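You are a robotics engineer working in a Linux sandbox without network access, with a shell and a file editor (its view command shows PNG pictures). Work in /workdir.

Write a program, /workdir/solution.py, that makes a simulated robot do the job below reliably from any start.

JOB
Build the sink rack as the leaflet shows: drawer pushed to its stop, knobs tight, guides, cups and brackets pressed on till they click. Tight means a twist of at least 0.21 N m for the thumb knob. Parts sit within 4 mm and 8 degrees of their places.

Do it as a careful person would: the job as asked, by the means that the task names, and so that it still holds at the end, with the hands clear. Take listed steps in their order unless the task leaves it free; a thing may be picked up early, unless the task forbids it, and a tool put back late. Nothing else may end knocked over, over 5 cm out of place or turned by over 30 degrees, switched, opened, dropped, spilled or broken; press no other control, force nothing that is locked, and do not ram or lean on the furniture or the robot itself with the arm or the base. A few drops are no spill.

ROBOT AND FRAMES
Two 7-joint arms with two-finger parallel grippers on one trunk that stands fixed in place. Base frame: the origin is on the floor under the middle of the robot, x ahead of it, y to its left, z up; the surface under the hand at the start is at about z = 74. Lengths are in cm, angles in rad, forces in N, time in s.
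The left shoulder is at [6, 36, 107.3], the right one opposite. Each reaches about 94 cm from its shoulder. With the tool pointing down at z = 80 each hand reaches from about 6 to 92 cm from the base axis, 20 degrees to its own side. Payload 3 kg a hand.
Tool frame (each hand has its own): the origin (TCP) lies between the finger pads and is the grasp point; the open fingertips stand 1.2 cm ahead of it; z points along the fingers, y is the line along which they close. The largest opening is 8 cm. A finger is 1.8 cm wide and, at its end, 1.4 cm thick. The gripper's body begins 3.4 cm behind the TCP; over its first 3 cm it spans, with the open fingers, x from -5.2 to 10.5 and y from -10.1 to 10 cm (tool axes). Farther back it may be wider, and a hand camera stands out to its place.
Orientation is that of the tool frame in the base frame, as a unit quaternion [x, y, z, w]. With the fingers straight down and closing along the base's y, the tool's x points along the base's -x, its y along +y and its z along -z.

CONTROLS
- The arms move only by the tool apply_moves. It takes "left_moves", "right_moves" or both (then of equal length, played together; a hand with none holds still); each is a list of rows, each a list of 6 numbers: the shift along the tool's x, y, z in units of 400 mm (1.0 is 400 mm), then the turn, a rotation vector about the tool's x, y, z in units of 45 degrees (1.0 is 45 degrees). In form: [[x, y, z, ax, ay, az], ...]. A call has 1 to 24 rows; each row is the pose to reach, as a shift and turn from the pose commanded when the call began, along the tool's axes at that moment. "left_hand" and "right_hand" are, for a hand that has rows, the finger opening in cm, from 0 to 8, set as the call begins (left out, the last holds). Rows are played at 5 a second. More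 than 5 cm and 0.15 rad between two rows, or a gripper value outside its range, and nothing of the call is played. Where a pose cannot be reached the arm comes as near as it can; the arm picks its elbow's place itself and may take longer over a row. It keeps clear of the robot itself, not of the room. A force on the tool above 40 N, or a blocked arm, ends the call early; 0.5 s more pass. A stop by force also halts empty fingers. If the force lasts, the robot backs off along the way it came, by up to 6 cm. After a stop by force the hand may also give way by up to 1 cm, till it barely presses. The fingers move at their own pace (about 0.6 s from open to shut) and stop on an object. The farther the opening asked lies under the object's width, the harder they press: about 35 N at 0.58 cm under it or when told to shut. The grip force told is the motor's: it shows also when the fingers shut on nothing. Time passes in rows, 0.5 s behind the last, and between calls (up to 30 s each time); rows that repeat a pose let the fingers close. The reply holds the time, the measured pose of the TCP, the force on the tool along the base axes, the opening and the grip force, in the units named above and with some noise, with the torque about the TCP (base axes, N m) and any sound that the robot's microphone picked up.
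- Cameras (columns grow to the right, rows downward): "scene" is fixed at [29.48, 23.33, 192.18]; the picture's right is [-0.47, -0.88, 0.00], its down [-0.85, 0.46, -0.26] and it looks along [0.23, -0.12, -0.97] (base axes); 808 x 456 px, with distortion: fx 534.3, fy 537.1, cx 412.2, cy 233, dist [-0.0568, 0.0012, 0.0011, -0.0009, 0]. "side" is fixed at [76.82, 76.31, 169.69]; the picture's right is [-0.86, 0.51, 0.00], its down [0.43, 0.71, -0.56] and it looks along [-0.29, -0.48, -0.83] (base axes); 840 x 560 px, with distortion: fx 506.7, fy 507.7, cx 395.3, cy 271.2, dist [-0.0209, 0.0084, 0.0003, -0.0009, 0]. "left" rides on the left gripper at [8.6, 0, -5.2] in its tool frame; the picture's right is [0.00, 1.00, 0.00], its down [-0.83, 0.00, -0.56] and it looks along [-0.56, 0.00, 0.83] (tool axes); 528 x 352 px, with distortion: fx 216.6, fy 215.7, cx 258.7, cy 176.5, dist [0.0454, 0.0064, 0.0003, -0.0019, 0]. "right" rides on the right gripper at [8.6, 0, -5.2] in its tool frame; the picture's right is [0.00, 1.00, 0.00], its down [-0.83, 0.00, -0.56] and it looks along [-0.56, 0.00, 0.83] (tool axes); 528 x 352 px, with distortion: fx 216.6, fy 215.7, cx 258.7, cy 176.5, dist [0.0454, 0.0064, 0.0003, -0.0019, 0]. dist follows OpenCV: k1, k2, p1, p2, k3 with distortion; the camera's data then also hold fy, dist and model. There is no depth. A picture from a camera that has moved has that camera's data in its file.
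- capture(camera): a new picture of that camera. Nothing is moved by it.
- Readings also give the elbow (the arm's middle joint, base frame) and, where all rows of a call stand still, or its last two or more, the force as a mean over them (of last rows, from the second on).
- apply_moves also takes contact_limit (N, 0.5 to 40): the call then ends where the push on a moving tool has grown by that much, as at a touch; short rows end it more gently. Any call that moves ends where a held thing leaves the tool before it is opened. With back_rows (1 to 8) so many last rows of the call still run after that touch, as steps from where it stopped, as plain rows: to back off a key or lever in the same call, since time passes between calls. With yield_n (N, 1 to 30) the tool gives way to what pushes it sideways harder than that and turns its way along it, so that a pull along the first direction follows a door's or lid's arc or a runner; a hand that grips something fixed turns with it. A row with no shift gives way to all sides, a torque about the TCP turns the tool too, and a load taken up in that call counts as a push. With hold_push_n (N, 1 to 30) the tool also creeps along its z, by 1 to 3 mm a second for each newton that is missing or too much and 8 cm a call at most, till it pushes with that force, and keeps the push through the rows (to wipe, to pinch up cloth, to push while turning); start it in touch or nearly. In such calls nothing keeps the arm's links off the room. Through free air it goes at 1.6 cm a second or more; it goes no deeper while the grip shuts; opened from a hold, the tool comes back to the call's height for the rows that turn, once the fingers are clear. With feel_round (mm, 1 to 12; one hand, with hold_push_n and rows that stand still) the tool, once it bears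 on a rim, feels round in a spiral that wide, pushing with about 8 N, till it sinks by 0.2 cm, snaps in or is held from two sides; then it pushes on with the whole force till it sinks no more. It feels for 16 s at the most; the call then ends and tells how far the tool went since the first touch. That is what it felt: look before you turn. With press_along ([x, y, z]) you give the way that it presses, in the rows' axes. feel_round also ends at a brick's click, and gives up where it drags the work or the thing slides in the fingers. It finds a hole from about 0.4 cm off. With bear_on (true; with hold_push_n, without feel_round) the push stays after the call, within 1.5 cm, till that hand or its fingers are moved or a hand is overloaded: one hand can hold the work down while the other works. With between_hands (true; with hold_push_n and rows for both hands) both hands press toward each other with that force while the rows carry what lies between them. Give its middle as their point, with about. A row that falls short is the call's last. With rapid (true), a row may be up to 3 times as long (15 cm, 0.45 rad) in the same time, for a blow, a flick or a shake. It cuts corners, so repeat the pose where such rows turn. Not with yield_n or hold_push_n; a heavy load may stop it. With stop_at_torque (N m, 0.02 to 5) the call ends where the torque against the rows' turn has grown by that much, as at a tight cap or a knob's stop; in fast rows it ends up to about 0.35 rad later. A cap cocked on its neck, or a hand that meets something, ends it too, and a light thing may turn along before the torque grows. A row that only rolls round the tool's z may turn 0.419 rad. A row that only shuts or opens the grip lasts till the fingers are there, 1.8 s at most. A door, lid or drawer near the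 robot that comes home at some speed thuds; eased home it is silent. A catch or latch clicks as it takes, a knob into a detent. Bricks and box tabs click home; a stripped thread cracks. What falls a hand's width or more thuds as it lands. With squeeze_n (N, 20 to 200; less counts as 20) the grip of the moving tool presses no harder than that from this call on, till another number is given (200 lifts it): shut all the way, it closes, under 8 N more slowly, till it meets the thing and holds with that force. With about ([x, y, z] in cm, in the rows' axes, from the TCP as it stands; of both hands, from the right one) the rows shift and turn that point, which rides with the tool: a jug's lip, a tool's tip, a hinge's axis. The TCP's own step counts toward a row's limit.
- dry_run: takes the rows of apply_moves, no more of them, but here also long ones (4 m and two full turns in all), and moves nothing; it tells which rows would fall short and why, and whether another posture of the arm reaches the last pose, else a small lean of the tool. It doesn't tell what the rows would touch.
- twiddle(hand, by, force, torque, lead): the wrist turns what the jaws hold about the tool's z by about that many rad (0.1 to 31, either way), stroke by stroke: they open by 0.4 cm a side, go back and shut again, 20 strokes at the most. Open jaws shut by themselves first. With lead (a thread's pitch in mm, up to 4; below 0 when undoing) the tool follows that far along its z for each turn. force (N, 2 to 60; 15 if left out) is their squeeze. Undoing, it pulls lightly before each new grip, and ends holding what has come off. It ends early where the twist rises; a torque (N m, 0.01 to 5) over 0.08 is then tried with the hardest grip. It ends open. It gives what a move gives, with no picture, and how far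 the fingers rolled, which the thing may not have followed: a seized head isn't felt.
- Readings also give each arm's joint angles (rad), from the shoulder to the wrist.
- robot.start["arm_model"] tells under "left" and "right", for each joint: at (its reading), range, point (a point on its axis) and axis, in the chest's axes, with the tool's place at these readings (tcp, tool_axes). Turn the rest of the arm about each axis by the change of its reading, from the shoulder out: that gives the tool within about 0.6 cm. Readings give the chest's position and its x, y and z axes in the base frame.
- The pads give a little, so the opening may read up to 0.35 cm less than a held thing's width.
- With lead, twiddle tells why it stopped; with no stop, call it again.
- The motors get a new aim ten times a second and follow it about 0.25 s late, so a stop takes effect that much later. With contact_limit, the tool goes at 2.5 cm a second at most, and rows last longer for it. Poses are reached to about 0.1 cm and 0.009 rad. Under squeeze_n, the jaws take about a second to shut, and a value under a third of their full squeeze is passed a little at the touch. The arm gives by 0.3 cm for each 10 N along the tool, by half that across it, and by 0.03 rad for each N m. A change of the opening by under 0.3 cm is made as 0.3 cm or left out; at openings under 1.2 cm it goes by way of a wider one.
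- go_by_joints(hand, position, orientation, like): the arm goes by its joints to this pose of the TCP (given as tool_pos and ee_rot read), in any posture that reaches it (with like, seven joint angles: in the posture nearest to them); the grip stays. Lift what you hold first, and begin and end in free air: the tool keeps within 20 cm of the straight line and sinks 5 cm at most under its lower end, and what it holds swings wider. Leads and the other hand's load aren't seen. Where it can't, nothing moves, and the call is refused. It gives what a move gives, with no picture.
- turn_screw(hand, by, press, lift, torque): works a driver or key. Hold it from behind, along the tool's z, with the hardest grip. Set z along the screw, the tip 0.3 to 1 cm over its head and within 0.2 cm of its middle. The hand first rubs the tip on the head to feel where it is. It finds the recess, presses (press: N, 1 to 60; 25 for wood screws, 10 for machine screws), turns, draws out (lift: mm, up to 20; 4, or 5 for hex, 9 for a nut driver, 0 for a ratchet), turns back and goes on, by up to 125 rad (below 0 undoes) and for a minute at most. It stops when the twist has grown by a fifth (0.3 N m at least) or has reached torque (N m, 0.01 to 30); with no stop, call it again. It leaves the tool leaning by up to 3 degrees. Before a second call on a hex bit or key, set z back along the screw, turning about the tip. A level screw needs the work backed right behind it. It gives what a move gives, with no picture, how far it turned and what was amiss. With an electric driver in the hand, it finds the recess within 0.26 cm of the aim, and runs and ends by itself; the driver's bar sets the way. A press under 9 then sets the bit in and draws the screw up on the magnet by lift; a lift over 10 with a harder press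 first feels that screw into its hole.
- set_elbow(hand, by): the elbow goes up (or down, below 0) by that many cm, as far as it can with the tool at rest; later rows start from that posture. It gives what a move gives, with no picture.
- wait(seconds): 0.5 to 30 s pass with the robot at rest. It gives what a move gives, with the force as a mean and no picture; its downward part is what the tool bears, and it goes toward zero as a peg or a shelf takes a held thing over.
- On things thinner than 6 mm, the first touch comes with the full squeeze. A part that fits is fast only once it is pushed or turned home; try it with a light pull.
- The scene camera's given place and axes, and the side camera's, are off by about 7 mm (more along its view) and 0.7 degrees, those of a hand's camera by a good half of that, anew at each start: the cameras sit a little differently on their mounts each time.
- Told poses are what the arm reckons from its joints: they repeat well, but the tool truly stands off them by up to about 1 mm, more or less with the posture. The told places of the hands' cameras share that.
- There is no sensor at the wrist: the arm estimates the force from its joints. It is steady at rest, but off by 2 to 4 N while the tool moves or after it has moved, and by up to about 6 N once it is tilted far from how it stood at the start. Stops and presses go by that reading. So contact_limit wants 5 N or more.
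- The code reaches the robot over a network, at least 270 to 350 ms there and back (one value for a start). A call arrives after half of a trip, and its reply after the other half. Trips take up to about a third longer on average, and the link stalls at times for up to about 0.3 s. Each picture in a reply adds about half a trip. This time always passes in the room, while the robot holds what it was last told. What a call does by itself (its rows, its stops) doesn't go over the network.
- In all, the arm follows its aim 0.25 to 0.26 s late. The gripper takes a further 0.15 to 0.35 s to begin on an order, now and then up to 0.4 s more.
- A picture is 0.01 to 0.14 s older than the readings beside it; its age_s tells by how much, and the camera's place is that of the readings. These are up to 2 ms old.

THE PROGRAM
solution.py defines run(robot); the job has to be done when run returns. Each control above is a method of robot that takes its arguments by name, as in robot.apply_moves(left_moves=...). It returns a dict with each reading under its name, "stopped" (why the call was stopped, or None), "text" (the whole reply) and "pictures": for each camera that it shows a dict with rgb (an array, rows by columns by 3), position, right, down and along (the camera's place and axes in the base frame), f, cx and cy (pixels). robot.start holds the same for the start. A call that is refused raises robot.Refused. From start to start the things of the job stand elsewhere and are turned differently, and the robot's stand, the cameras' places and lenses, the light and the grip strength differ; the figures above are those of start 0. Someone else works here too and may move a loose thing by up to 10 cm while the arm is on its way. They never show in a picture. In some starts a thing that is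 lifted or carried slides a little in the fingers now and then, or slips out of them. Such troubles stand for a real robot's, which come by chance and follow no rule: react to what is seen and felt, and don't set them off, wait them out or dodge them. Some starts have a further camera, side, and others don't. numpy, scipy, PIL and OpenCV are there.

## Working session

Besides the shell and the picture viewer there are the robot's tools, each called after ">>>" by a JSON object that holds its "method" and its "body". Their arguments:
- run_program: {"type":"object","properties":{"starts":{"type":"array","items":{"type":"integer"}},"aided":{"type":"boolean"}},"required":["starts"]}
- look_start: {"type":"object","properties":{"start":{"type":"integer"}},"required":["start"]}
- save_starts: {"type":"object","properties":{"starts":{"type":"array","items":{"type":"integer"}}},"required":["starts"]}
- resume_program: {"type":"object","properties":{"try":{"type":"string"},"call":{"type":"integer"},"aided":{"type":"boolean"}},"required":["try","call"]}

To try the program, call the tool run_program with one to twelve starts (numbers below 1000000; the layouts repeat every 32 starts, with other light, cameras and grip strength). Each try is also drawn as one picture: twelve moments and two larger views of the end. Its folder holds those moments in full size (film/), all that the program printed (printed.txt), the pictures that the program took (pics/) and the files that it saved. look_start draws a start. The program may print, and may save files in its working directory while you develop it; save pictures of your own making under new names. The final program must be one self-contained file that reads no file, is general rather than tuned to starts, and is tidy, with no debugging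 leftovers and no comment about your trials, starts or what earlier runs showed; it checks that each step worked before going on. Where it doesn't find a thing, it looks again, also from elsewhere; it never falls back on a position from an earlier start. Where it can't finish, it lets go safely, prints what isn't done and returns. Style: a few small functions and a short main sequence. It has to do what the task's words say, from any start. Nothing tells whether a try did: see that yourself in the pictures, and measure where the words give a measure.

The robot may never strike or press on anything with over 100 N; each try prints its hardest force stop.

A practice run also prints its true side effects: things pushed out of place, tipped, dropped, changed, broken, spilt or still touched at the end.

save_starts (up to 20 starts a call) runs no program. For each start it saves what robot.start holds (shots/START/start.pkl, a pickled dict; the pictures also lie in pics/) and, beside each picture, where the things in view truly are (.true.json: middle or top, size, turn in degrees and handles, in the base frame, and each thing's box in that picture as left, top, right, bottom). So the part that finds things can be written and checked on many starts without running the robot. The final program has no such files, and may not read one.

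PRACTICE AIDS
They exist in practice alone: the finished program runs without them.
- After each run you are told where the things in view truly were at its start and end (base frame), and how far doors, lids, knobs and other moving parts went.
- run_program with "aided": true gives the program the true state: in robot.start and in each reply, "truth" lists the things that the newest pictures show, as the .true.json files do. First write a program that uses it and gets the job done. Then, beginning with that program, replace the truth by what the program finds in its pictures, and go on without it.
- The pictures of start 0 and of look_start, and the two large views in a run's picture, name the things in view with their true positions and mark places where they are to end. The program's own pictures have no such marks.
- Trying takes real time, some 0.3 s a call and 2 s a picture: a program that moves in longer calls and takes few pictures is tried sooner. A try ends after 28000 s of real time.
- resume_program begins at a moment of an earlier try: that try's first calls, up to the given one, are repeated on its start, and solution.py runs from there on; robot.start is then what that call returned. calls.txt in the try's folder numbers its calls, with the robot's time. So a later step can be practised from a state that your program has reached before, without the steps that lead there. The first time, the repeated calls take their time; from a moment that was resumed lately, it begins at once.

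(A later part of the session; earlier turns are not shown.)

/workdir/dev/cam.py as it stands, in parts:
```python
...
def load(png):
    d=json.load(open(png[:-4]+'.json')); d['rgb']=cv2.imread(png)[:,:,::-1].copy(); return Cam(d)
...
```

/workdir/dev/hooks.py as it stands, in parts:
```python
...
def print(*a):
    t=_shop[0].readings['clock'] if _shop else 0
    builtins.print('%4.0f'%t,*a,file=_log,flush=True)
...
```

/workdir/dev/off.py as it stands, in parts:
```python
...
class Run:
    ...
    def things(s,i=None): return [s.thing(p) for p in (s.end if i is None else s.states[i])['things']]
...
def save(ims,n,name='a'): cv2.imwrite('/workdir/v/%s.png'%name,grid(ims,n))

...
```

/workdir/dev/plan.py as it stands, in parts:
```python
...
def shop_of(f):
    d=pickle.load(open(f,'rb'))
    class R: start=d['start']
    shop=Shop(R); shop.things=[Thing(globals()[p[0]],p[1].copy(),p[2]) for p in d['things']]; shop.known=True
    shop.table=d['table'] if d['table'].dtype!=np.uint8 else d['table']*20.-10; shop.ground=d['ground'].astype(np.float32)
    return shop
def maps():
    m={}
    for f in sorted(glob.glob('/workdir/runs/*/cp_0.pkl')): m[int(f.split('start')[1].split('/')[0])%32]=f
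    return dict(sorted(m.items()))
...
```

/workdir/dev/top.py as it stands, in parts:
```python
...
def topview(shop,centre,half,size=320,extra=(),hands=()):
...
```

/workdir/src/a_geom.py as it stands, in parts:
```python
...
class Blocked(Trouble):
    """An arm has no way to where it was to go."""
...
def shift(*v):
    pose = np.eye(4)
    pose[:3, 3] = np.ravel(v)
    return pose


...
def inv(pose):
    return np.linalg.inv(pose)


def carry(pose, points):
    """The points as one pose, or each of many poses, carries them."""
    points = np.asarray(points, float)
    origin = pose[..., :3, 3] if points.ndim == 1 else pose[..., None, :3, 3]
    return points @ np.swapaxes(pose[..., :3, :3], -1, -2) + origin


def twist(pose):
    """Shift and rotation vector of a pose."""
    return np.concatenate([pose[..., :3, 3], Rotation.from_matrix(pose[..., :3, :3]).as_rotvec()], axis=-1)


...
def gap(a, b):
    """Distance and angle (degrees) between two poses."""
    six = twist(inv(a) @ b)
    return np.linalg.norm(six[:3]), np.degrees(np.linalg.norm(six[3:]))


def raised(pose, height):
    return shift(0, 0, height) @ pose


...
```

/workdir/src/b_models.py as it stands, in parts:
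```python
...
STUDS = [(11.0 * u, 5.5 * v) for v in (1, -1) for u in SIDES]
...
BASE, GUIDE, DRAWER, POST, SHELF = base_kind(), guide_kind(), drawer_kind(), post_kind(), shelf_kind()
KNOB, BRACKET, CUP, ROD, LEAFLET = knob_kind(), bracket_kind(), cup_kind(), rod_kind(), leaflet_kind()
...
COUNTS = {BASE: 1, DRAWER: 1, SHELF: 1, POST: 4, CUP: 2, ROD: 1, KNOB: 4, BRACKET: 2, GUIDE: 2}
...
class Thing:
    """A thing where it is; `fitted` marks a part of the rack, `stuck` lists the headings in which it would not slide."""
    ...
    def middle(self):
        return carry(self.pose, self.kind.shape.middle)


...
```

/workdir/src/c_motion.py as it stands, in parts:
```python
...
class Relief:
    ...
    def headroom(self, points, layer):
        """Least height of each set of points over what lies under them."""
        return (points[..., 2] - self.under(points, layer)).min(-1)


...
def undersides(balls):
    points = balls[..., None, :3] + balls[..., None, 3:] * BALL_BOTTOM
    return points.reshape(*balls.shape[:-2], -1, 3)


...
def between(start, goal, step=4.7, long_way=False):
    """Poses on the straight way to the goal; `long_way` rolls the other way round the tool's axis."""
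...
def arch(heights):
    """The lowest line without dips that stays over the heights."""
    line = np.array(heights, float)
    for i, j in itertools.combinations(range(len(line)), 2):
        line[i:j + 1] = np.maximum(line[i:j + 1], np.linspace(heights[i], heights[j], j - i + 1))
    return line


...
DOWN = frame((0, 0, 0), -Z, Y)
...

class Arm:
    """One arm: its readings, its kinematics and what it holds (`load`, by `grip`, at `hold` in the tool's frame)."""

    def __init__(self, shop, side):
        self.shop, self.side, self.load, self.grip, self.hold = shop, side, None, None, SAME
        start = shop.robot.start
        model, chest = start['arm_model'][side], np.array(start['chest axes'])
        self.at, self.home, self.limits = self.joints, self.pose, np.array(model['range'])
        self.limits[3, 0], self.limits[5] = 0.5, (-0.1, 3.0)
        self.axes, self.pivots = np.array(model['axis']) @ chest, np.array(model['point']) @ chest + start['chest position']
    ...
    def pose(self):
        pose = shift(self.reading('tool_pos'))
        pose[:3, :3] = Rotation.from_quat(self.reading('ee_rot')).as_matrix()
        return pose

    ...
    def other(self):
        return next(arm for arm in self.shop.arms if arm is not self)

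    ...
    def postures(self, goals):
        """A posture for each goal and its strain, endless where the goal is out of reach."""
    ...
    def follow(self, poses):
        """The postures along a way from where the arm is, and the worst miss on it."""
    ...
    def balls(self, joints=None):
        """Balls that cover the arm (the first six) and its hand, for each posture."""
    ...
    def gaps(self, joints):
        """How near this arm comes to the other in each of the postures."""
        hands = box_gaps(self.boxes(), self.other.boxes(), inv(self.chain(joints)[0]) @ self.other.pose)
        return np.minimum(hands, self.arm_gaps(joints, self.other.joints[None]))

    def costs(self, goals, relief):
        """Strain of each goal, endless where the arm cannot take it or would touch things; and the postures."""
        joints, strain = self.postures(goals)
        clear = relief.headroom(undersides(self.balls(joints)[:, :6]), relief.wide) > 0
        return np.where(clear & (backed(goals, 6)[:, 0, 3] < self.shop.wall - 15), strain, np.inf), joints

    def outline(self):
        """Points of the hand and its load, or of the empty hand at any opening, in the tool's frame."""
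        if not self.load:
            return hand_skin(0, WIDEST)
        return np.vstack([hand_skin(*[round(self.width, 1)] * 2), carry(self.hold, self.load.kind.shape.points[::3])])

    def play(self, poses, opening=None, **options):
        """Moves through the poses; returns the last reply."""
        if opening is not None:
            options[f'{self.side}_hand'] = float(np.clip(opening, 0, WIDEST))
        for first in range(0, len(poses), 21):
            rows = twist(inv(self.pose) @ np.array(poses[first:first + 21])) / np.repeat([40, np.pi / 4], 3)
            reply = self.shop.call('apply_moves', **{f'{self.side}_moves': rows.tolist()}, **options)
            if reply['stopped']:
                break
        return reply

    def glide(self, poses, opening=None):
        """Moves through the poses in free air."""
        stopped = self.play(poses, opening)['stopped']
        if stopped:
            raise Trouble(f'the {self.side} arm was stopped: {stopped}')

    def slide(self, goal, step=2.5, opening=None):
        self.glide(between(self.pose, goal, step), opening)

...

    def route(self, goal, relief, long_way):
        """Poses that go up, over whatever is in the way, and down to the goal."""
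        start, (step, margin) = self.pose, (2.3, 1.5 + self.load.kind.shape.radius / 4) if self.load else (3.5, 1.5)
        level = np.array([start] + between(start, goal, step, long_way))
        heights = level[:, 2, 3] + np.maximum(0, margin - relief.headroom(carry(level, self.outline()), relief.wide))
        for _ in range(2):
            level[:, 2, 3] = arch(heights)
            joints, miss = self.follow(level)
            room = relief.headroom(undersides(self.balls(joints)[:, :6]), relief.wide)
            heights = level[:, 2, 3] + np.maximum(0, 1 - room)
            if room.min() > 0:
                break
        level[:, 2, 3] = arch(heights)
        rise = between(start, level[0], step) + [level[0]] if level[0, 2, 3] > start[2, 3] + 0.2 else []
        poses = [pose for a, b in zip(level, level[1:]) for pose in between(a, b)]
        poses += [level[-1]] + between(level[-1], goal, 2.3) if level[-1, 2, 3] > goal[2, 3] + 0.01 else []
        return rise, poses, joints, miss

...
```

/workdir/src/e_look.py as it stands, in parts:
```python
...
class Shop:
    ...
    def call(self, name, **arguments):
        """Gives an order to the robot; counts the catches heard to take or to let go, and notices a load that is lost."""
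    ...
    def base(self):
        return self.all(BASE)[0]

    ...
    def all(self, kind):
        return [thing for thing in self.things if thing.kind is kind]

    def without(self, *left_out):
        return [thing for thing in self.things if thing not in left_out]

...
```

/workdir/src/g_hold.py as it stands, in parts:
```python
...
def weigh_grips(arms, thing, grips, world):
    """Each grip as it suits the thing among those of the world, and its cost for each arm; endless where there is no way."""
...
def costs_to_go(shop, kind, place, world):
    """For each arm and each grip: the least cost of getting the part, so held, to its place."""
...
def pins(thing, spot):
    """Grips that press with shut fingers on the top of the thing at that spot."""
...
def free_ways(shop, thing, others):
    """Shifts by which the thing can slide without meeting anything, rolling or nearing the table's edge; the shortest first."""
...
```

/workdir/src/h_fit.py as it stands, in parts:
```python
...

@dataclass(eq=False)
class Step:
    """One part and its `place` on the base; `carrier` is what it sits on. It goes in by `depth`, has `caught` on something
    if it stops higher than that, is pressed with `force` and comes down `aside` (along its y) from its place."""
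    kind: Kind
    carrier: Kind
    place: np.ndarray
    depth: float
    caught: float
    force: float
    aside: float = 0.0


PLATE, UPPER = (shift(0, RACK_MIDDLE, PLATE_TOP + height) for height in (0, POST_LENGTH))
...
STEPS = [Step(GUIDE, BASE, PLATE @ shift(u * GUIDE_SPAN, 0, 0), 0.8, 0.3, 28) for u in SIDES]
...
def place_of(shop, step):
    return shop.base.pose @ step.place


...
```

```bash
cd /workdir && cat > dev/t21.py <<'E'
from plan import *
from top import topview
M=maps(); print(list(M)); ims=[]
for s,f in M.items():
    shop=shop_of(f); base=shop.base; L=shop.all(LEAFLET); out=[]
    shop.things=[t for t in shop.things if t.kind not in COUNTS or t.kind is BASE]
    for k,st in enumerate(STEPS):
        c=costs_to_go(shop,st.kind,place_of(shop,st),shop.things).min(); out.append('%.0f'%c)
        shop.things.append(Thing(st.kind,place_of(shop,st),True))
    print(s,f[14:25],base.middle[:2].round(),round(np.degrees(np.arctan2(*base.pose[1::-1,1]))),'far %.1f'%max(map(shop.reach,carry(base.pose,[(u,v,0) for u,v in STUDS]))),'leaflet',L and (L[0].pose[0,3]-base.middle[0]).round(),'front',round(base.middle[0]-shop.wall+70),' '.join(out),flush=True)
E
cd dev && python t21.py
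```

```text
[0, 1, 2, 3, 4, 5, 6, 7, 8, 9, 10, 11, 12, 13, 14, 15, 16, 17, 18, 19, 20, 21, 22, 23, 24, 25, 26, 27, 28, 29, 30, 31]
0 024_start64 [58. 17.] 3 far 65.2 leaflet 23.0 front 23 0 0 0 0 0 0 0 0 0 0 0 0 1 1 1 1 1
1 023_start33 [55.  3.] -5 far 60.1 leaflet 18.0 front 25 0 0 0 0 0 0 0 0 0 0 0 0 1 1 1 1 1
2 024_start66 [69.  5.] 5 far 75.9 leaflet 23.0 front 25 0 0 0 0 0 0 0 0 0 0 0 0 1 1 1 1 1
3 023_start35 [59.  8.] 3 far 67.8 leaflet 22.0 front 24 0 0 0 0 0 0 0 0 0 0 0 0 1 1 1 1 1
4 024_start68 [61. 12.] -7 far 68.7 leaflet 17.0 front 26 0 0 0 0 0 0 0 0 0 0 0 0 1 1 1 1 1
5 024_start37 [71. -4.] 7 far 74.8 leaflet 24.0 front 21 0 0 0 0 0 0 0 0 0 0 0 0 1 1 2 1 1
6 024_start70 [56.  8.] 12 far 67.1 leaflet 19.0 front 26 0 0 0 0 0 0 0 0 0 0 0 0 1 1 1 1 1
7 023_start39 [64.  9.] 2 far 72.1 leaflet 23.0 front 24 0 0 0 0 0 0 0 0 0 0 0 0 1 1 1 1 1
8 023_start40 [70. 12.] -1 far 77.4 leaflet 21.0 front 25 0 0 0 0 0 0 0 0 0 0 0 0 1 1 1 1 1
9 023_start41 [69.  7.] 0 far 75.5 leaflet 24.0 front 24 0 0 0 0 0 0 0 0 0 0 0 0 1 1 1 1 1
10 024_start42 [58. 14.] 2 far 66.9 leaflet 22.0 front 23 0 0 0 0 0 0 0 0 0 0 0 0 1 1 1 1 1
11 023_start43 [66.  5.] 2 far 72.4 leaflet 22.0 front 26 0 0 0 0 0 0 0 0 0 0 0 0 1 1 1 1 1
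12 023_start44 [55. -3.] -3 far 62.4 leaflet 22.0 front 25 0 0 0 0 0 0 0 0 0 0 0 0 1 1 1 1 1
13 024_start45 [58.  5.] 2 far 65.7 leaflet 23.0 front 23 0 0 0 0 0 0 0 0 0 0 0 0 1 1 1 1 1
14 024_start46 [61. 12.] 9 far 71.0 leaflet 21.0 front 26 0 0 0 0 0 0 0 0 0 0 0 0 1 1 1 1 1
15 024_start47 [65. 10.] 4 far 74.4 leaflet 18.0 front 25 0 0 0 0 0 0 0 0 0 0 0 0 1 1 1 1 1
16 021_start16 [76. 11.] -6 far 82.5 leaflet 18.0 front 27 0 0 0 0 0 0 0 0 0 inf 0 0 1 1 3 3 1
17 024_start49 [68. 19.] -1 far 72.9 leaflet 19.0 front 24 0 0 0 0 0 0 0 0 0 0 0 0 1 1 1 1 1
18 024_start50 [54.  1.] 2 far 60.1 leaflet 22.0 front 24 0 0 0 0 0 0 0 0 0 0 0 0 1 1 1 1 1
19 024_start51 [68. 11.] 0 far 76.7 leaflet 20.0 front 24 0 0 0 0 0 0 0 0 0 0 0 0 1 1 1 1 1
20 017_start20 [70. 13.] 1 far 77.4 leaflet 18.0 front 25 0 0 0 0 0 0 0 0 0 0 0 0 1 1 1 1 1
21 021_start21 [75. 10.] 1 far 82.1 leaflet 21.0 front 25 0 0 0 0 0 0 0 0 0 inf 0 0 1 1 2 2 1
22 017_start22 [63. 14.] -9 far 69.8 leaflet 19.0 front 23 0 0 0 0 0 0 0 0 0 0 0 0 1 1 1 1 1
23 017_start23 [68.  1.] -4 far 72.1 leaflet 25.0 front 23 0 0 0 0 0 0 0 0 0 0 0 0 1 1 1 1 1
24 021_start24 [58. 15.] 1 far 66.0 leaflet 22.0 front 23 0 0 0 0 0 0 0 0 0 0 0 0 1 1 1 1 1
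25 021_start25 [66. 16.] 1 far 72.2 leaflet 17.0 front 26 0 0 0 0 0 0 0 0 0 0 0 0 1 1 1 1 1
26 021_start26 [70. -2.] 1 far 74.7 leaflet 18.0 front 26 0 0 0 0 0 0 0 0 0 0 0 0 1 1 2 1 1
27 023_start59 [61. 16.] -2 far 67.8 leaflet 17.0 front 26 0 0 0 0 0 0 0 0 0 0 0 0 1 1 1 1 1
28 021_start28 [74.  1.] -2 far 77.7 leaflet 18.0 front 24 0 0 0 0 0 0 0 0 0 0 0 0 1 1 2 2 1
29 023_start61 [64. 13.] 17 far 73.9 leaflet 21.0 front 24 0 0 0 0 0 0 0 0 0 0 0 0 1 1 1 1 1
30 021_start30 [59. -3.] -1 far 65.4 leaflet 18.0 front 25 0 0 0 0 0 0 0 0 0 0 0 0 1 1 1 1 1
31 021_start31 [63.  2.] -3 far 67.0 leaflet 24.0 front 23 0 0 0 0 0 0 0 0 0 0 0 0 1 1 1 1 1
```

```bash
cd /workdir && cat > dev/t21b.py <<'E'
from plan import *
from top import topview
M=maps(); ims=[]
for s in (21,16):
    shop=shop_of(M[s]); base=shop.base
    ims.append(topview(shop,base.middle+(-8,-5,0),52,700))
    others=shop.without(base); grips,costs=weigh_grips(shop.arms,base,pins(base,base.middle),shop.things); print(s,np.isfinite(costs).sum(1),[w[:2].round(1).tolist() for w in free_ways(shop,base,others)][:40])
    print([(t.kind.name,t.middle.round(1).tolist()) for t in shop.things if t.kind in (GUIDE,DRAWER)])
save(ims,2)
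E
cd dev && python t21b.py
```

```text
21 [39 15] [[-1.7, 1.0], [-1.9, 0.5], [-1.4, 1.4], [-2.0, 0.0], [-1.0, 1.7], [-1.9, -0.5], [-0.5, 1.9], [-1.7, -1.0], [-2.8, 2.8], [-2.0, 3.5], [-1.0, 3.9], [0.0, 4.0], [1.0, 3.9], [2.0, 3.5], [2.8, 2.8], [-4.2, 4.2], [-3.0, 5.2], [-1.6, 5.8], [0.0, 6.0], [1.6, 5.8], [3.0, 5.2]]
[('drawer', [77.7, -14.1, 77.3]), ('guide', [83.1, -38.5, 74.5]), ('guide', [61.7, -38.5, 74.5])]
16 [36 12] [[-0.5, 1.9], [-1.0, 1.7], [0.0, 2.0], [-1.4, 1.4], [0.5, 1.9], [-1.7, 1.0], [1.0, 1.7], [-1.9, 0.5], [-2.8, 2.8], [-3.5, 2.0], [-2.0, 3.5], [-1.0, 3.9], [0.0, 4.0], [-3.9, 1.0], [1.0, 3.9], [2.0, 3.5], [-5.2, 3.0], [-5.8, 1.6], [-4.2, 4.2], [-3.0, 5.2], [-6.0, 0.0], [3.0, 5.2], [-5.8, -1.6], [4.2, 4.2], [-9.0, 0.0], [-8.7, 2.3], [-7.8, 4.5], [7.8, 4.5], [8.7, 2.3], [9.0, 0.0]]
[('drawer', [77.7, -14.1, 77.3]), ('guide', [89.2, -9.1, 74.5]), ('guide', [91.2, -20.4, 74.4])]
```

View /workdir/v/a.png

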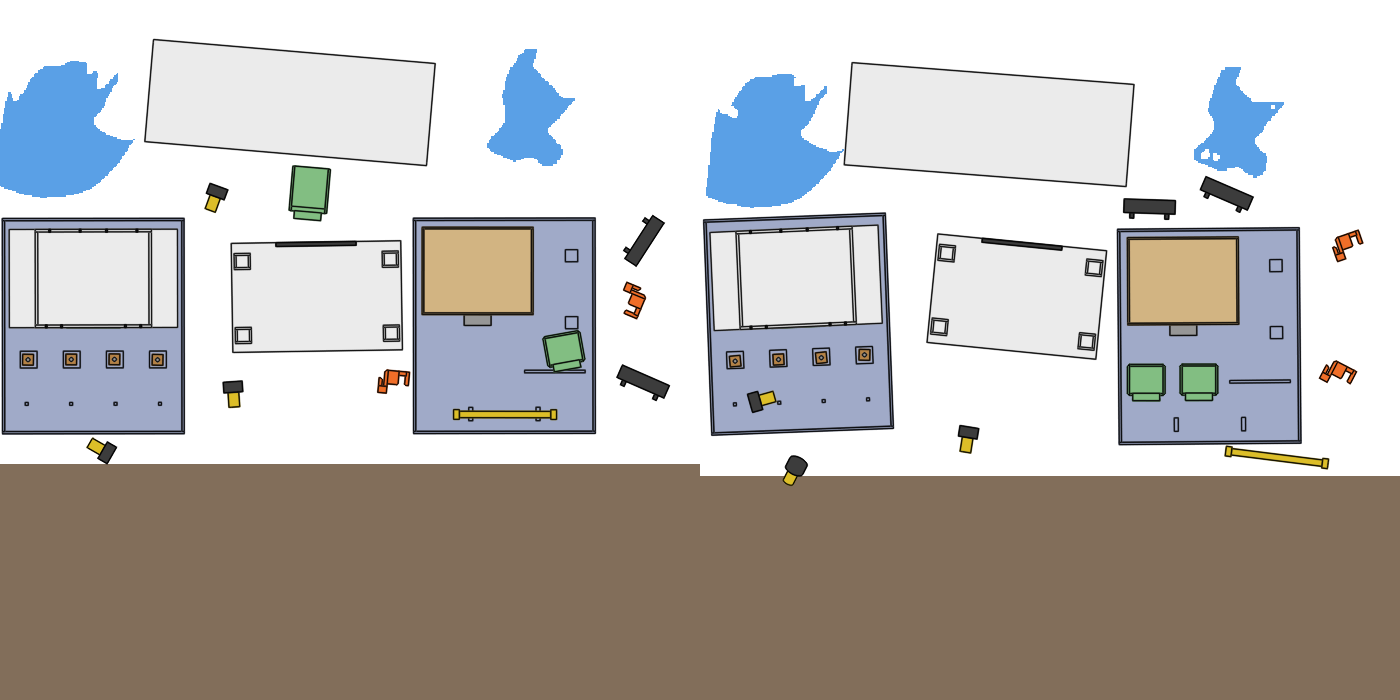

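```bash
cd /workdir && grep -h "drag base" runs/*/log.txt | head; grep -H "pick .* 7.6 " runs/02*/log.txt | cut -c1-150; python - <<'E'
import glob,re,ast
ok=0
for f in sorted(glob.glob('runs/024_start*/trace.txt')):
    last={}
    for l in open(f):
        p=l.split(); side=p[3]; v=[ast.literal_eval(x) for x in re.findall(r'\[[^\]]*\]',l)]
        if p[2]=='go_by_joints':
            a=last[side]
            if v[2]==a[2]: print(f[5:16],p[1],side,'REFUSED',a[0],a[2])
            else:
                ok+=1
                if abs(a[2][2])>2 or abs(v[2][2])>1: print(f[5:16],p[1],side,'ok',[round(x) for x in a[0]],[round(x,1) for x in a[2]],'->',[round(x) for x in v[0]],[round(x,1) for x in v[2]])
        last[side]=v
print(ok)
E
python - <<'E'
import pickle,numpy as np
d=pickle.load(open('/workdir/runs/024_start46/cp_0.pkl','rb')); print(np.array(d['start']['arm_model']['left']['range']).round(2).tolist())
E
```

```text
 267 drag base [76.2 10.7 75.9] [-5.2  3.   0. ] [-0.  0. -1.]
 298 drag base [74.5 11.6 75.9] [-2.8  2.8  0. ] [ 0.  0. -1.]
 344 drag base [74.6  9.8 75.9] [-4.2  4.2  0. ] [ 0.  0. -1.]
runs/021_start25/log.txt: 705 pick guide [ 41.7 -19.1  74.5] left [-1.2  0.   1. ] 7.6 0.7 14.4 8.9 0.45 [ 0.5  -0.04 -0.87]
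runs/021_start28/log.txt: 501 pick guide [ 71.8 -35.3  74.9] right [-1.2  0.   1. ] 7.6 0.7 14.5 8.4 0.45 [-0.    0.5  -0.87]
runs/023_start33/log.txt: 382 pick guide [ 70.  -38.3  74.5] right [-1.2 -1.1  1. ] 2 0.7 7.6 1.3 0.5 [ 0.29  0.41 -0.87]
runs/023_start40/log.txt: 393 pick guide [ 86.6 -37.9  74.5] right [-1.1  0.   1. ] 7.6 0.7 20.5 8.8 0.45 [ 0.25  0.05 -0.97]
024_start37 187.0 right ok [74, -29, 116] [-2.3, -0.7, 2.0, 1.2, 0.6, 1.6, -0.2] -> [77, -35, 116] [-0.3, 0.6, 0.4, 1.1, 0.1, 1.5, -1.6]
024_start42 300.8 left ok [40, 52, 116] [-2.5, 0.9, 2.3, 2.4, -0.6, 1.5, 0.1] -> [75, 24, 116] [0.2, 0.5, -0.0, 1.2, 0.0, 1.5, 0.2]
024_start42 2296.9 left ok [40, 52, 116] [-2.5, 0.9, 2.3, 2.3, -0.6, 1.6, 0.1] -> [46, -24, 116] [1.0, 0.6, 0.0, 1.0, -0.0, 1.6, -1.1]
024_start42 2443.5 right ok [51, 11, 116] [-1.8, -0.8, 2.4, 0.8, 0.1, 2.0, -1.0] -> [50, 7, 116] [1.1, 0.1, -0.3, 1.8, -0.2, 1.1, 0.9]
024_start45 471.5 right ok [43, -30, 116] [-1.9, 0.7, 2.4, 2.3, -0.5, 1.7, -0.4] -> [43, -32, 116] [0.4, -0.5, -0.3, 2.3, 0.0, 1.5, -2.5]
024_start45 830.5 right ok [54, 6, 116] [-1.5, -0.4, 2.0, 1.5, 0.4, 1.4, 0.5] -> [43, 9, 116] [0.8, 0.1, 0.1, 1.8, -0.0, 1.3, 0.9]
024_start45 1001.4 left ok [53, 42, 116] [-2.0, 0.6, 2.1, 2.1, -0.5, 1.4, -2.3] -> [52, 40, 116] [-0.3, -0.3, 0.2, 2.2, 0.1, 1.3, 1.4]
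024_start45 2405.1 right ok [62, -25, 116] [-1.9, 0.4, 2.1, 2.3, 0.3, 0.6, -1.2] -> [42, -12, 116] [0.6, -0.4, -0.0, 2.3, -0.0, 1.3, -0.4]
024_start46 780.4 left ok [51, 41, 116] [-1.9, 0.8, 2.1, 2.2, -0.7, 1.5, -1.6] -> [49, 40, 116] [-0.1, -0.4, 0.0, 2.2, 0.0, 1.3, -0.1]
024_start46 1953.8 left ok [54, 21, 116] [-1.9, 0.5, 2.3, 2.2, -0.2, 1.1, -0.5] -> [53, 8, 116] [0.4, -0.0, 0.2, 1.9, 0.0, 1.3, 1.1]
024_start46 2108.4 left ok [54, 21, 116] [-1.6, 0.7, 2.1, 2.2, -0.5, 1.2, -0.3] -> [53, 8, 116] [0.4, -0.0, 0.1, 1.9, 0.0, 1.3, 1.1]
024_start46 2298.4 left ok [38, -27, 116] [-1.5, -0.7, 2.2, 1.1, 0.5, 1.6, 0.9] -> [36, -27, 116] [0.9, 0.3, 0.2, 1.5, 0.0, 1.1, -0.5]
024_start47 804.8 left ok [40, 52, 116] [-2.5, 0.9, 2.4, 2.4, -0.6, 1.5, 0.1] -> [70, 11, 116] [0.4, 0.4, -0.0, 1.3, 0.0, 1.5, 0.5]
024_start49 2493.8 right ok [40, -52, 116] [1.4, 1.1, -2.3, 2.3, 0.7, 1.7, -1.1] -> [54, -3, 116] [0.8, 0.1, -0.2, 1.8, 0.0, 1.3, 0.6]
024_start50 241.4 right ok [40, -52, 116] [1.8, 0.8, -2.5, 2.4, 0.5, 1.4, -0.9] -> [47, -25, 116] [0.2, -0.4, 0.1, 2.3, 0.0, 1.3, 0.2]
024_start50 552.9 right ok [40, -52, 116] [-2.5, 0.9, 2.4, 2.4, -0.6, 1.5, 0.1] -> [69, -38, 116] [-0.0, 0.2, -0.0, 1.6, 0.0, 1.4, 0.5]
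024_start50 1189.7 right ok [33, 32, 115] [-1.5, -0.8, 2.3, 0.9, 0.6, 1.7, 1.0] -> [31, 33, 116] [1.1, 0.4, 0.1, 1.3, 0.0, 1.2, -0.4]
024_start50 2106.5 left REFUSED [40.63, 13.86, 115.98] [-1.581, 1.051, 2.318, 2.524, -0.709, 1.117, 0.056]
024_start50 2535.2 left ok [47, 7, 116] [-1.4, 0.4, 2.2, 2.1, -0.3, 1.3, -0.7] -> [46, 6, 116] [0.3, -0.3, 0.3, 2.2, -0.0, 1.0, 0.7]
024_start50 2678.3 right ok [47, -5, 116] [-1.2, 0.4, 2.0, 2.0, -0.4, 1.4, -0.7] -> [46, -5, 116] [0.3, -0.3, 0.3, 2.2, -0.1, 1.0, 0.7]
024_start50 2966.8 left REFUSED [31.34, -24.26, 115.97] [-1.332, -0.398, 2.337, 1.435, 0.291, 1.426, 1.004]
024_start50 2974.4 left ok [31, -24, 116] [-1.3, -0.4, 2.3, 1.4, 0.3, 1.4, 1.0] -> [40, 52, 116] [-0.5, -0.6, 0.0, 2.4, 0.0, 1.3, -0.5]
024_start51 365.2 right REFUSED [40.02, -52.15, 116.04] [-2.48, 0.922, 2.354, 2.354, -0.599, 1.546, 0.136]
024_start51 373.7 right ok [40, -52, 116] [-2.5, 0.9, 2.4, 2.4, -0.6, 1.5, 0.1] -> [79, -6, 116] [0.4, 0.8, -0.1, 0.7, -0.1, 1.4, -2.7]
024_start51 2998.1 left ok [40, 52, 116] [-2.5, 0.9, 2.4, 2.4, -0.6, 1.5, 0.1] -> [40, 52, 116] [-0.5, -0.6, 0.0, 2.4, 0.0, 1.3, -0.4]
024_start66 2706.6 right ok [45, -14, 116] [-1.6, 0.6, 2.3, 2.2, -0.4, 1.4, 0.9] -> [47, -18, 116] [0.7, -0.4, -0.4, 2.3, 0.1, 1.2, -1.2]
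024_start68 2211.3 left ok [67, -16, 116] [-1.9, -0.6, 2.5, 1.3, 0.0, 0.8, 1.0] -> [68, -3, 116] [0.1, 0.4, 0.3, 1.7, 1.6, 1.2, -2.1]
024_start68 2446.8 left ok [40, 52, 116] [-2.5, 1.0, 2.3, 2.4, -0.6, 1.6, 0.2] -> [46, -16, 116] [0.8, 0.3, 0.1, 1.4, -0.0, 1.4, -0.6]
024_start70 304.7 right ok [40, -52, 116] [-2.5, 0.9, 2.4, 2.4, -0.6, 1.5, 0.1] -> [49, -44, 116] [-0.3, -0.2, 0.1, 2.1, -0.0, 1.6, -0.2]
024_start70 778.1 left ok [46, 41, 116] [-2.2, 0.8, 2.3, 2.3, -0.5, 1.4, -2.8] -> [46, 42, 116] [0.0, -0.3, -0.2, 2.2, 0.0, 1.5, 0.4]
024_start70 914.2 right REFUSED [54.25, -8.25, 115.87] [2.014, -1.248, -1.269, 2.176, -0.724, 0.923, -0.592]
024_start70 1263.0 left ok [40, 52, 116] [-2.4, 1.0, 2.3, 2.4, -0.7, 1.6, 0.2] -> [42, 56, 116] [-0.8, -0.3, 0.3, 2.1, -0.0, 1.5, -0.5]
024_start70 2340.5 left ok [56, -20, 116] [-2.0, -1.0, 2.2, 0.4, 0.7, 1.8, -1.9] -> [40, 52, 116] [-0.5, -0.6, 0.0, 2.4, 0.0, 1.3, -0.4]
024_start70 3483.0 right ok [44, -53, 116] [-2.5, 0.9, 2.3, 2.3, -0.7, 1.4, -2.5] -> [39, 4, 116] [1.0, -0.3, -0.0, 2.3, -0.5, 0.9, -1.9]
024_start70 3544.6 left ok [40, 52, 116] [-2.5, 0.9, 2.3, 2.4, -0.6, 1.6, 0.2] -> [36, -24, 116] [1.0, 0.3, 0.1, 1.4, -0.0, 1.4, 1.1]
58
[[-2.86, 2.86], [-1.73, 1.73], [-2.86, 2.86], [0.1, 3.04], [-2.86, 2.86], [-0.58, 3.12], [-3.65, 2.08]]
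```

```bash
cd /workdir && cat dev/ed.py && cp -r src /tmp/src_024 && python - <<'E'
import sys; sys.path.insert(0,'dev')
from ed import *
s=open('src/c_motion.py').read()
a=s.index('    def route(self, goal, relief, long_way):'); 
new='''    def route(self, goal, relief, long_way, clearance):
        """The way up, over whatever stands between, and down to the goal."""
        start, (step, margin) = self.pose, (2.3, 1.5 + self.load.kind.shape.radius / 4) if self.load else (3.5, 1.5)
        level = np.array([start] + between(start, goal, step, long_way))
        heights = level[:, 2, 3] + np.maximum(0, margin - relief.headroom(carry(level, self.outline()), relief.wide))
        for _ in range(2):
            level[:, 2, 3] = arch(heights)
            joints, miss = self.follow(level)
            room = relief.headroom(undersides(self.balls(joints)[:, :6]), relief.wide)
            heights = level[:, 2, 3] + np.maximum(0, 1 - room)
            if room.min() > 0:
                break
        level[:, 2, 3] = arch(heights)
        rise = between(start, level[0], step) + [level[0]] if level[0, 2, 3] > start[2, 3] + 0.2 else []
        poses = [pose for a, b in zip(level, level[1:]) for pose in between(a, b)]
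        poses += [level[-1]] + between(level[-1], goal, 2.3) if level[-1, 2, 3] > goal[2, 3] + 0.01 else []
        twisted = abs(self.joints[2]) > 1.4 and not self.shop.holder
        return Way(rise, poses + [goal], miss, self.keeps_clear(joints, clearance), miss < 3 and not twisted)

    def way_to(self, goal, clearance):
        relief = self.shop.relief()
        way = self.route(goal, relief, False, clearance)
        return way if way.miss < 1 else min(way, self.route(goal, relief, True, clearance), key=lambda way: way.miss)

    def swing_over(self, goal):
        """Takes the tool over the goal in a fresh posture by way of the joints, high over the table, if the robot finds a way."""
        high, above = (raised(pose, max(0, 116 - pose[2, 3])) for pose in (self.pose, goal))
        if self.keeps_clear(self.follow(between(self.pose, high))[0], 0.5):
            self.slide(high, 4.5)
            with contextlib.suppress(Blocked):
                self.shop.call('go_by_joints', hand=self.side, position=above[:3, 3].tolist(),
                               orientation=Rotation.from_matrix(above[:3, :3]).as_quat().tolist(),
                               like=self.postures(goal[None])[0][0].tolist())

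    def pursue(self, way, opening=None):
        """Follows the way, or else swings over its end and comes down. The fingers open once they have room."""
        goal = way.poses[-1]
        for swing in (not (way.clear and way.smooth), True):
            if swing:
                self.swing_over(goal)
                way = self.way_to(goal, 0.5)
            if way.clear and way.miss < 3:
                if way.rise and (opening or 0) > self.width + 1:
                    self.glide(way.rise)
                    way.rise = []
                self.glide(way.rise + way.poses, opening)
                if np.less(gap(self.pose, goal), (1, 3)).all():
                    return
        raise Blocked(f'the {self.side} arm finds no way')

    def travel(self, goal, opening=None, clearance=3.0):
        """Takes the tool to the goal, clear of the things and of the other arm, which makes room if its hand is empty."""
        way = self.way_to(goal, clearance)
        if not (self.other.load or way.clear and way.smooth):
            self.other.park()
            way = self.way_to(goal, clearance)
        if not way.clear:
            raise Blocked('the other arm is in the way')
        self.pursue(way, opening)

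    def park(self):
        """Takes the hand out of the way, if it can."""
        rest = shift(40, self.pivots[0, 1] * 1.45, 112) @ DOWN
        if gap(self.pose, rest)[0] > 5:
            with contextlib.suppress(Blocked):
                self.pursue(self.way_to(rest, 0.5))
'''
s=s[:a]+new
s=s.replace('''class Arm:
    """One arm''','''@dataclass
class Way:
    """Poses that `rise` and `poses` that go on to a goal. The arm would `miss` them by that much; the way is `clear` if the
    other arm leaves room, and `smooth` if the arm's present posture suits it."""
    rise: list
    poses: list
    miss: float
    clear: bool
    smooth: bool


class Arm:
    """One arm''')
s=s.replace('''    def costs(self, goals, relief):''','''    def keeps_clear(self, joints, clearance):
        """Whether the postures stay that far from the other arm, or about as far as this arm is now."""
        return self.gaps(joints).min() > min(clearance, self.gaps(self.joints[None])[0] - 0.5)

    def costs(self, goals, relief):''')
s=s.replace('''        for first in range(0, len(poses), 21):
            rows = twist(inv(self.pose) @ np.array(poses[first:first + 21])) / np.repeat([40, np.pi / 4], 3)
            reply = self.shop.call('apply_moves', **{f'{self.side}_moves': rows.tolist()}, **options)
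            if reply['stopped']:
                break
''','''        for first in range(0, len(poses), 21):
            batch = np.array(poses[first:first + 21])
            rows = twist(inv(self.pose) @ batch) / np.repeat([40, np.pi / 4], 3)
            reply = self.shop.call('apply_moves', **{f'{self.side}_moves': rows.tolist()}, **options)
            if reply['stopped'] or np.greater(gap(self.pose, batch[-1]), (1.5, 4)).any():
                break
''')
open('src/c_motion.py','w').write(s)
E
grep -n "\.rest\b\|swing_to" src/*.py dev/*.py | grep -v rests
```

```text
def sub(f,a,b,n=1):
    f='/workdir/src/'+f if '/' not in f else f
    s=open(f).read(); assert a in s,(f,a); open(f,'w').write(s.replace(a,b,n))
def cut(f,a,b,new):
    """replace from marker a up to (not including) marker b"""
    f='/workdir/src/'+f if '/' not in f else f
    s=open(f).read(); i=s.index(a); j=s.index(b,i+1) if b else len(s); open(f,'w').write(s[:i]+new+s[j:])
```

```bash
cd /workdir; wc -l src/*.py; ls dev; ls runs | tail -15
```

```text
   202 src/a_geom.py
   313 src/b_models.py
   319 src/c_motion.py
   460 src/d_vision.py
   138 src/e_look.py
   183 src/f_stock.py
   433 src/g_hold.py
   373 src/h_fit.py
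  2421 total
build.py
c1.py
c2.py
cam.py
cmp.py
crop.py
devfit.py
dims.py
dims2.py
dims3.py
e1.py
e2.py
e3.py
e4.py
e5.py
e6.py
e7.py
e8.py
ed.py
f1.py
f2.py
f3.py
f4.py
f5.py
f6.py
f7.py
f8.py
hooks.py
hs.py
lg.py
lib.py
m_28.py
m_drag.py
m_dry.py
m_stock.py
m_survey.py
m_test.py
m_try.py
mc.py
models.py
mont.py
names.py
off.py
old_geom.py
p1.py
p2.py
p3.py
p4.py
plan.py
rs.py
sh.py
sim.py
t1.py
t10.py
t11.py
t12.py
t13.py
t14.py
t15.py
t16.py
t17.py
t2.py
t21.py
t21b.py
t3.py
t4.py
t46.py
t5.py
t6.py
t7.py
t8.py
t9.py
t_28.py
t_dr.py
t_dr2.py
t_dr3.py
t_g.py
t_g2.py
t_g3.py
t_g4.py
t_h.py
t_ph.py
t_rk.py
t_van.py
t_van2.py
top.py
top2.py
why.py
x_press.py
xlib.py
023_start44
023_start59
023_start61
024_start37
024_start42
024_start45
024_start46
024_start47
024_start49
024_start50
024_start51
024_start64
024_start66
024_start68
024_start70
```

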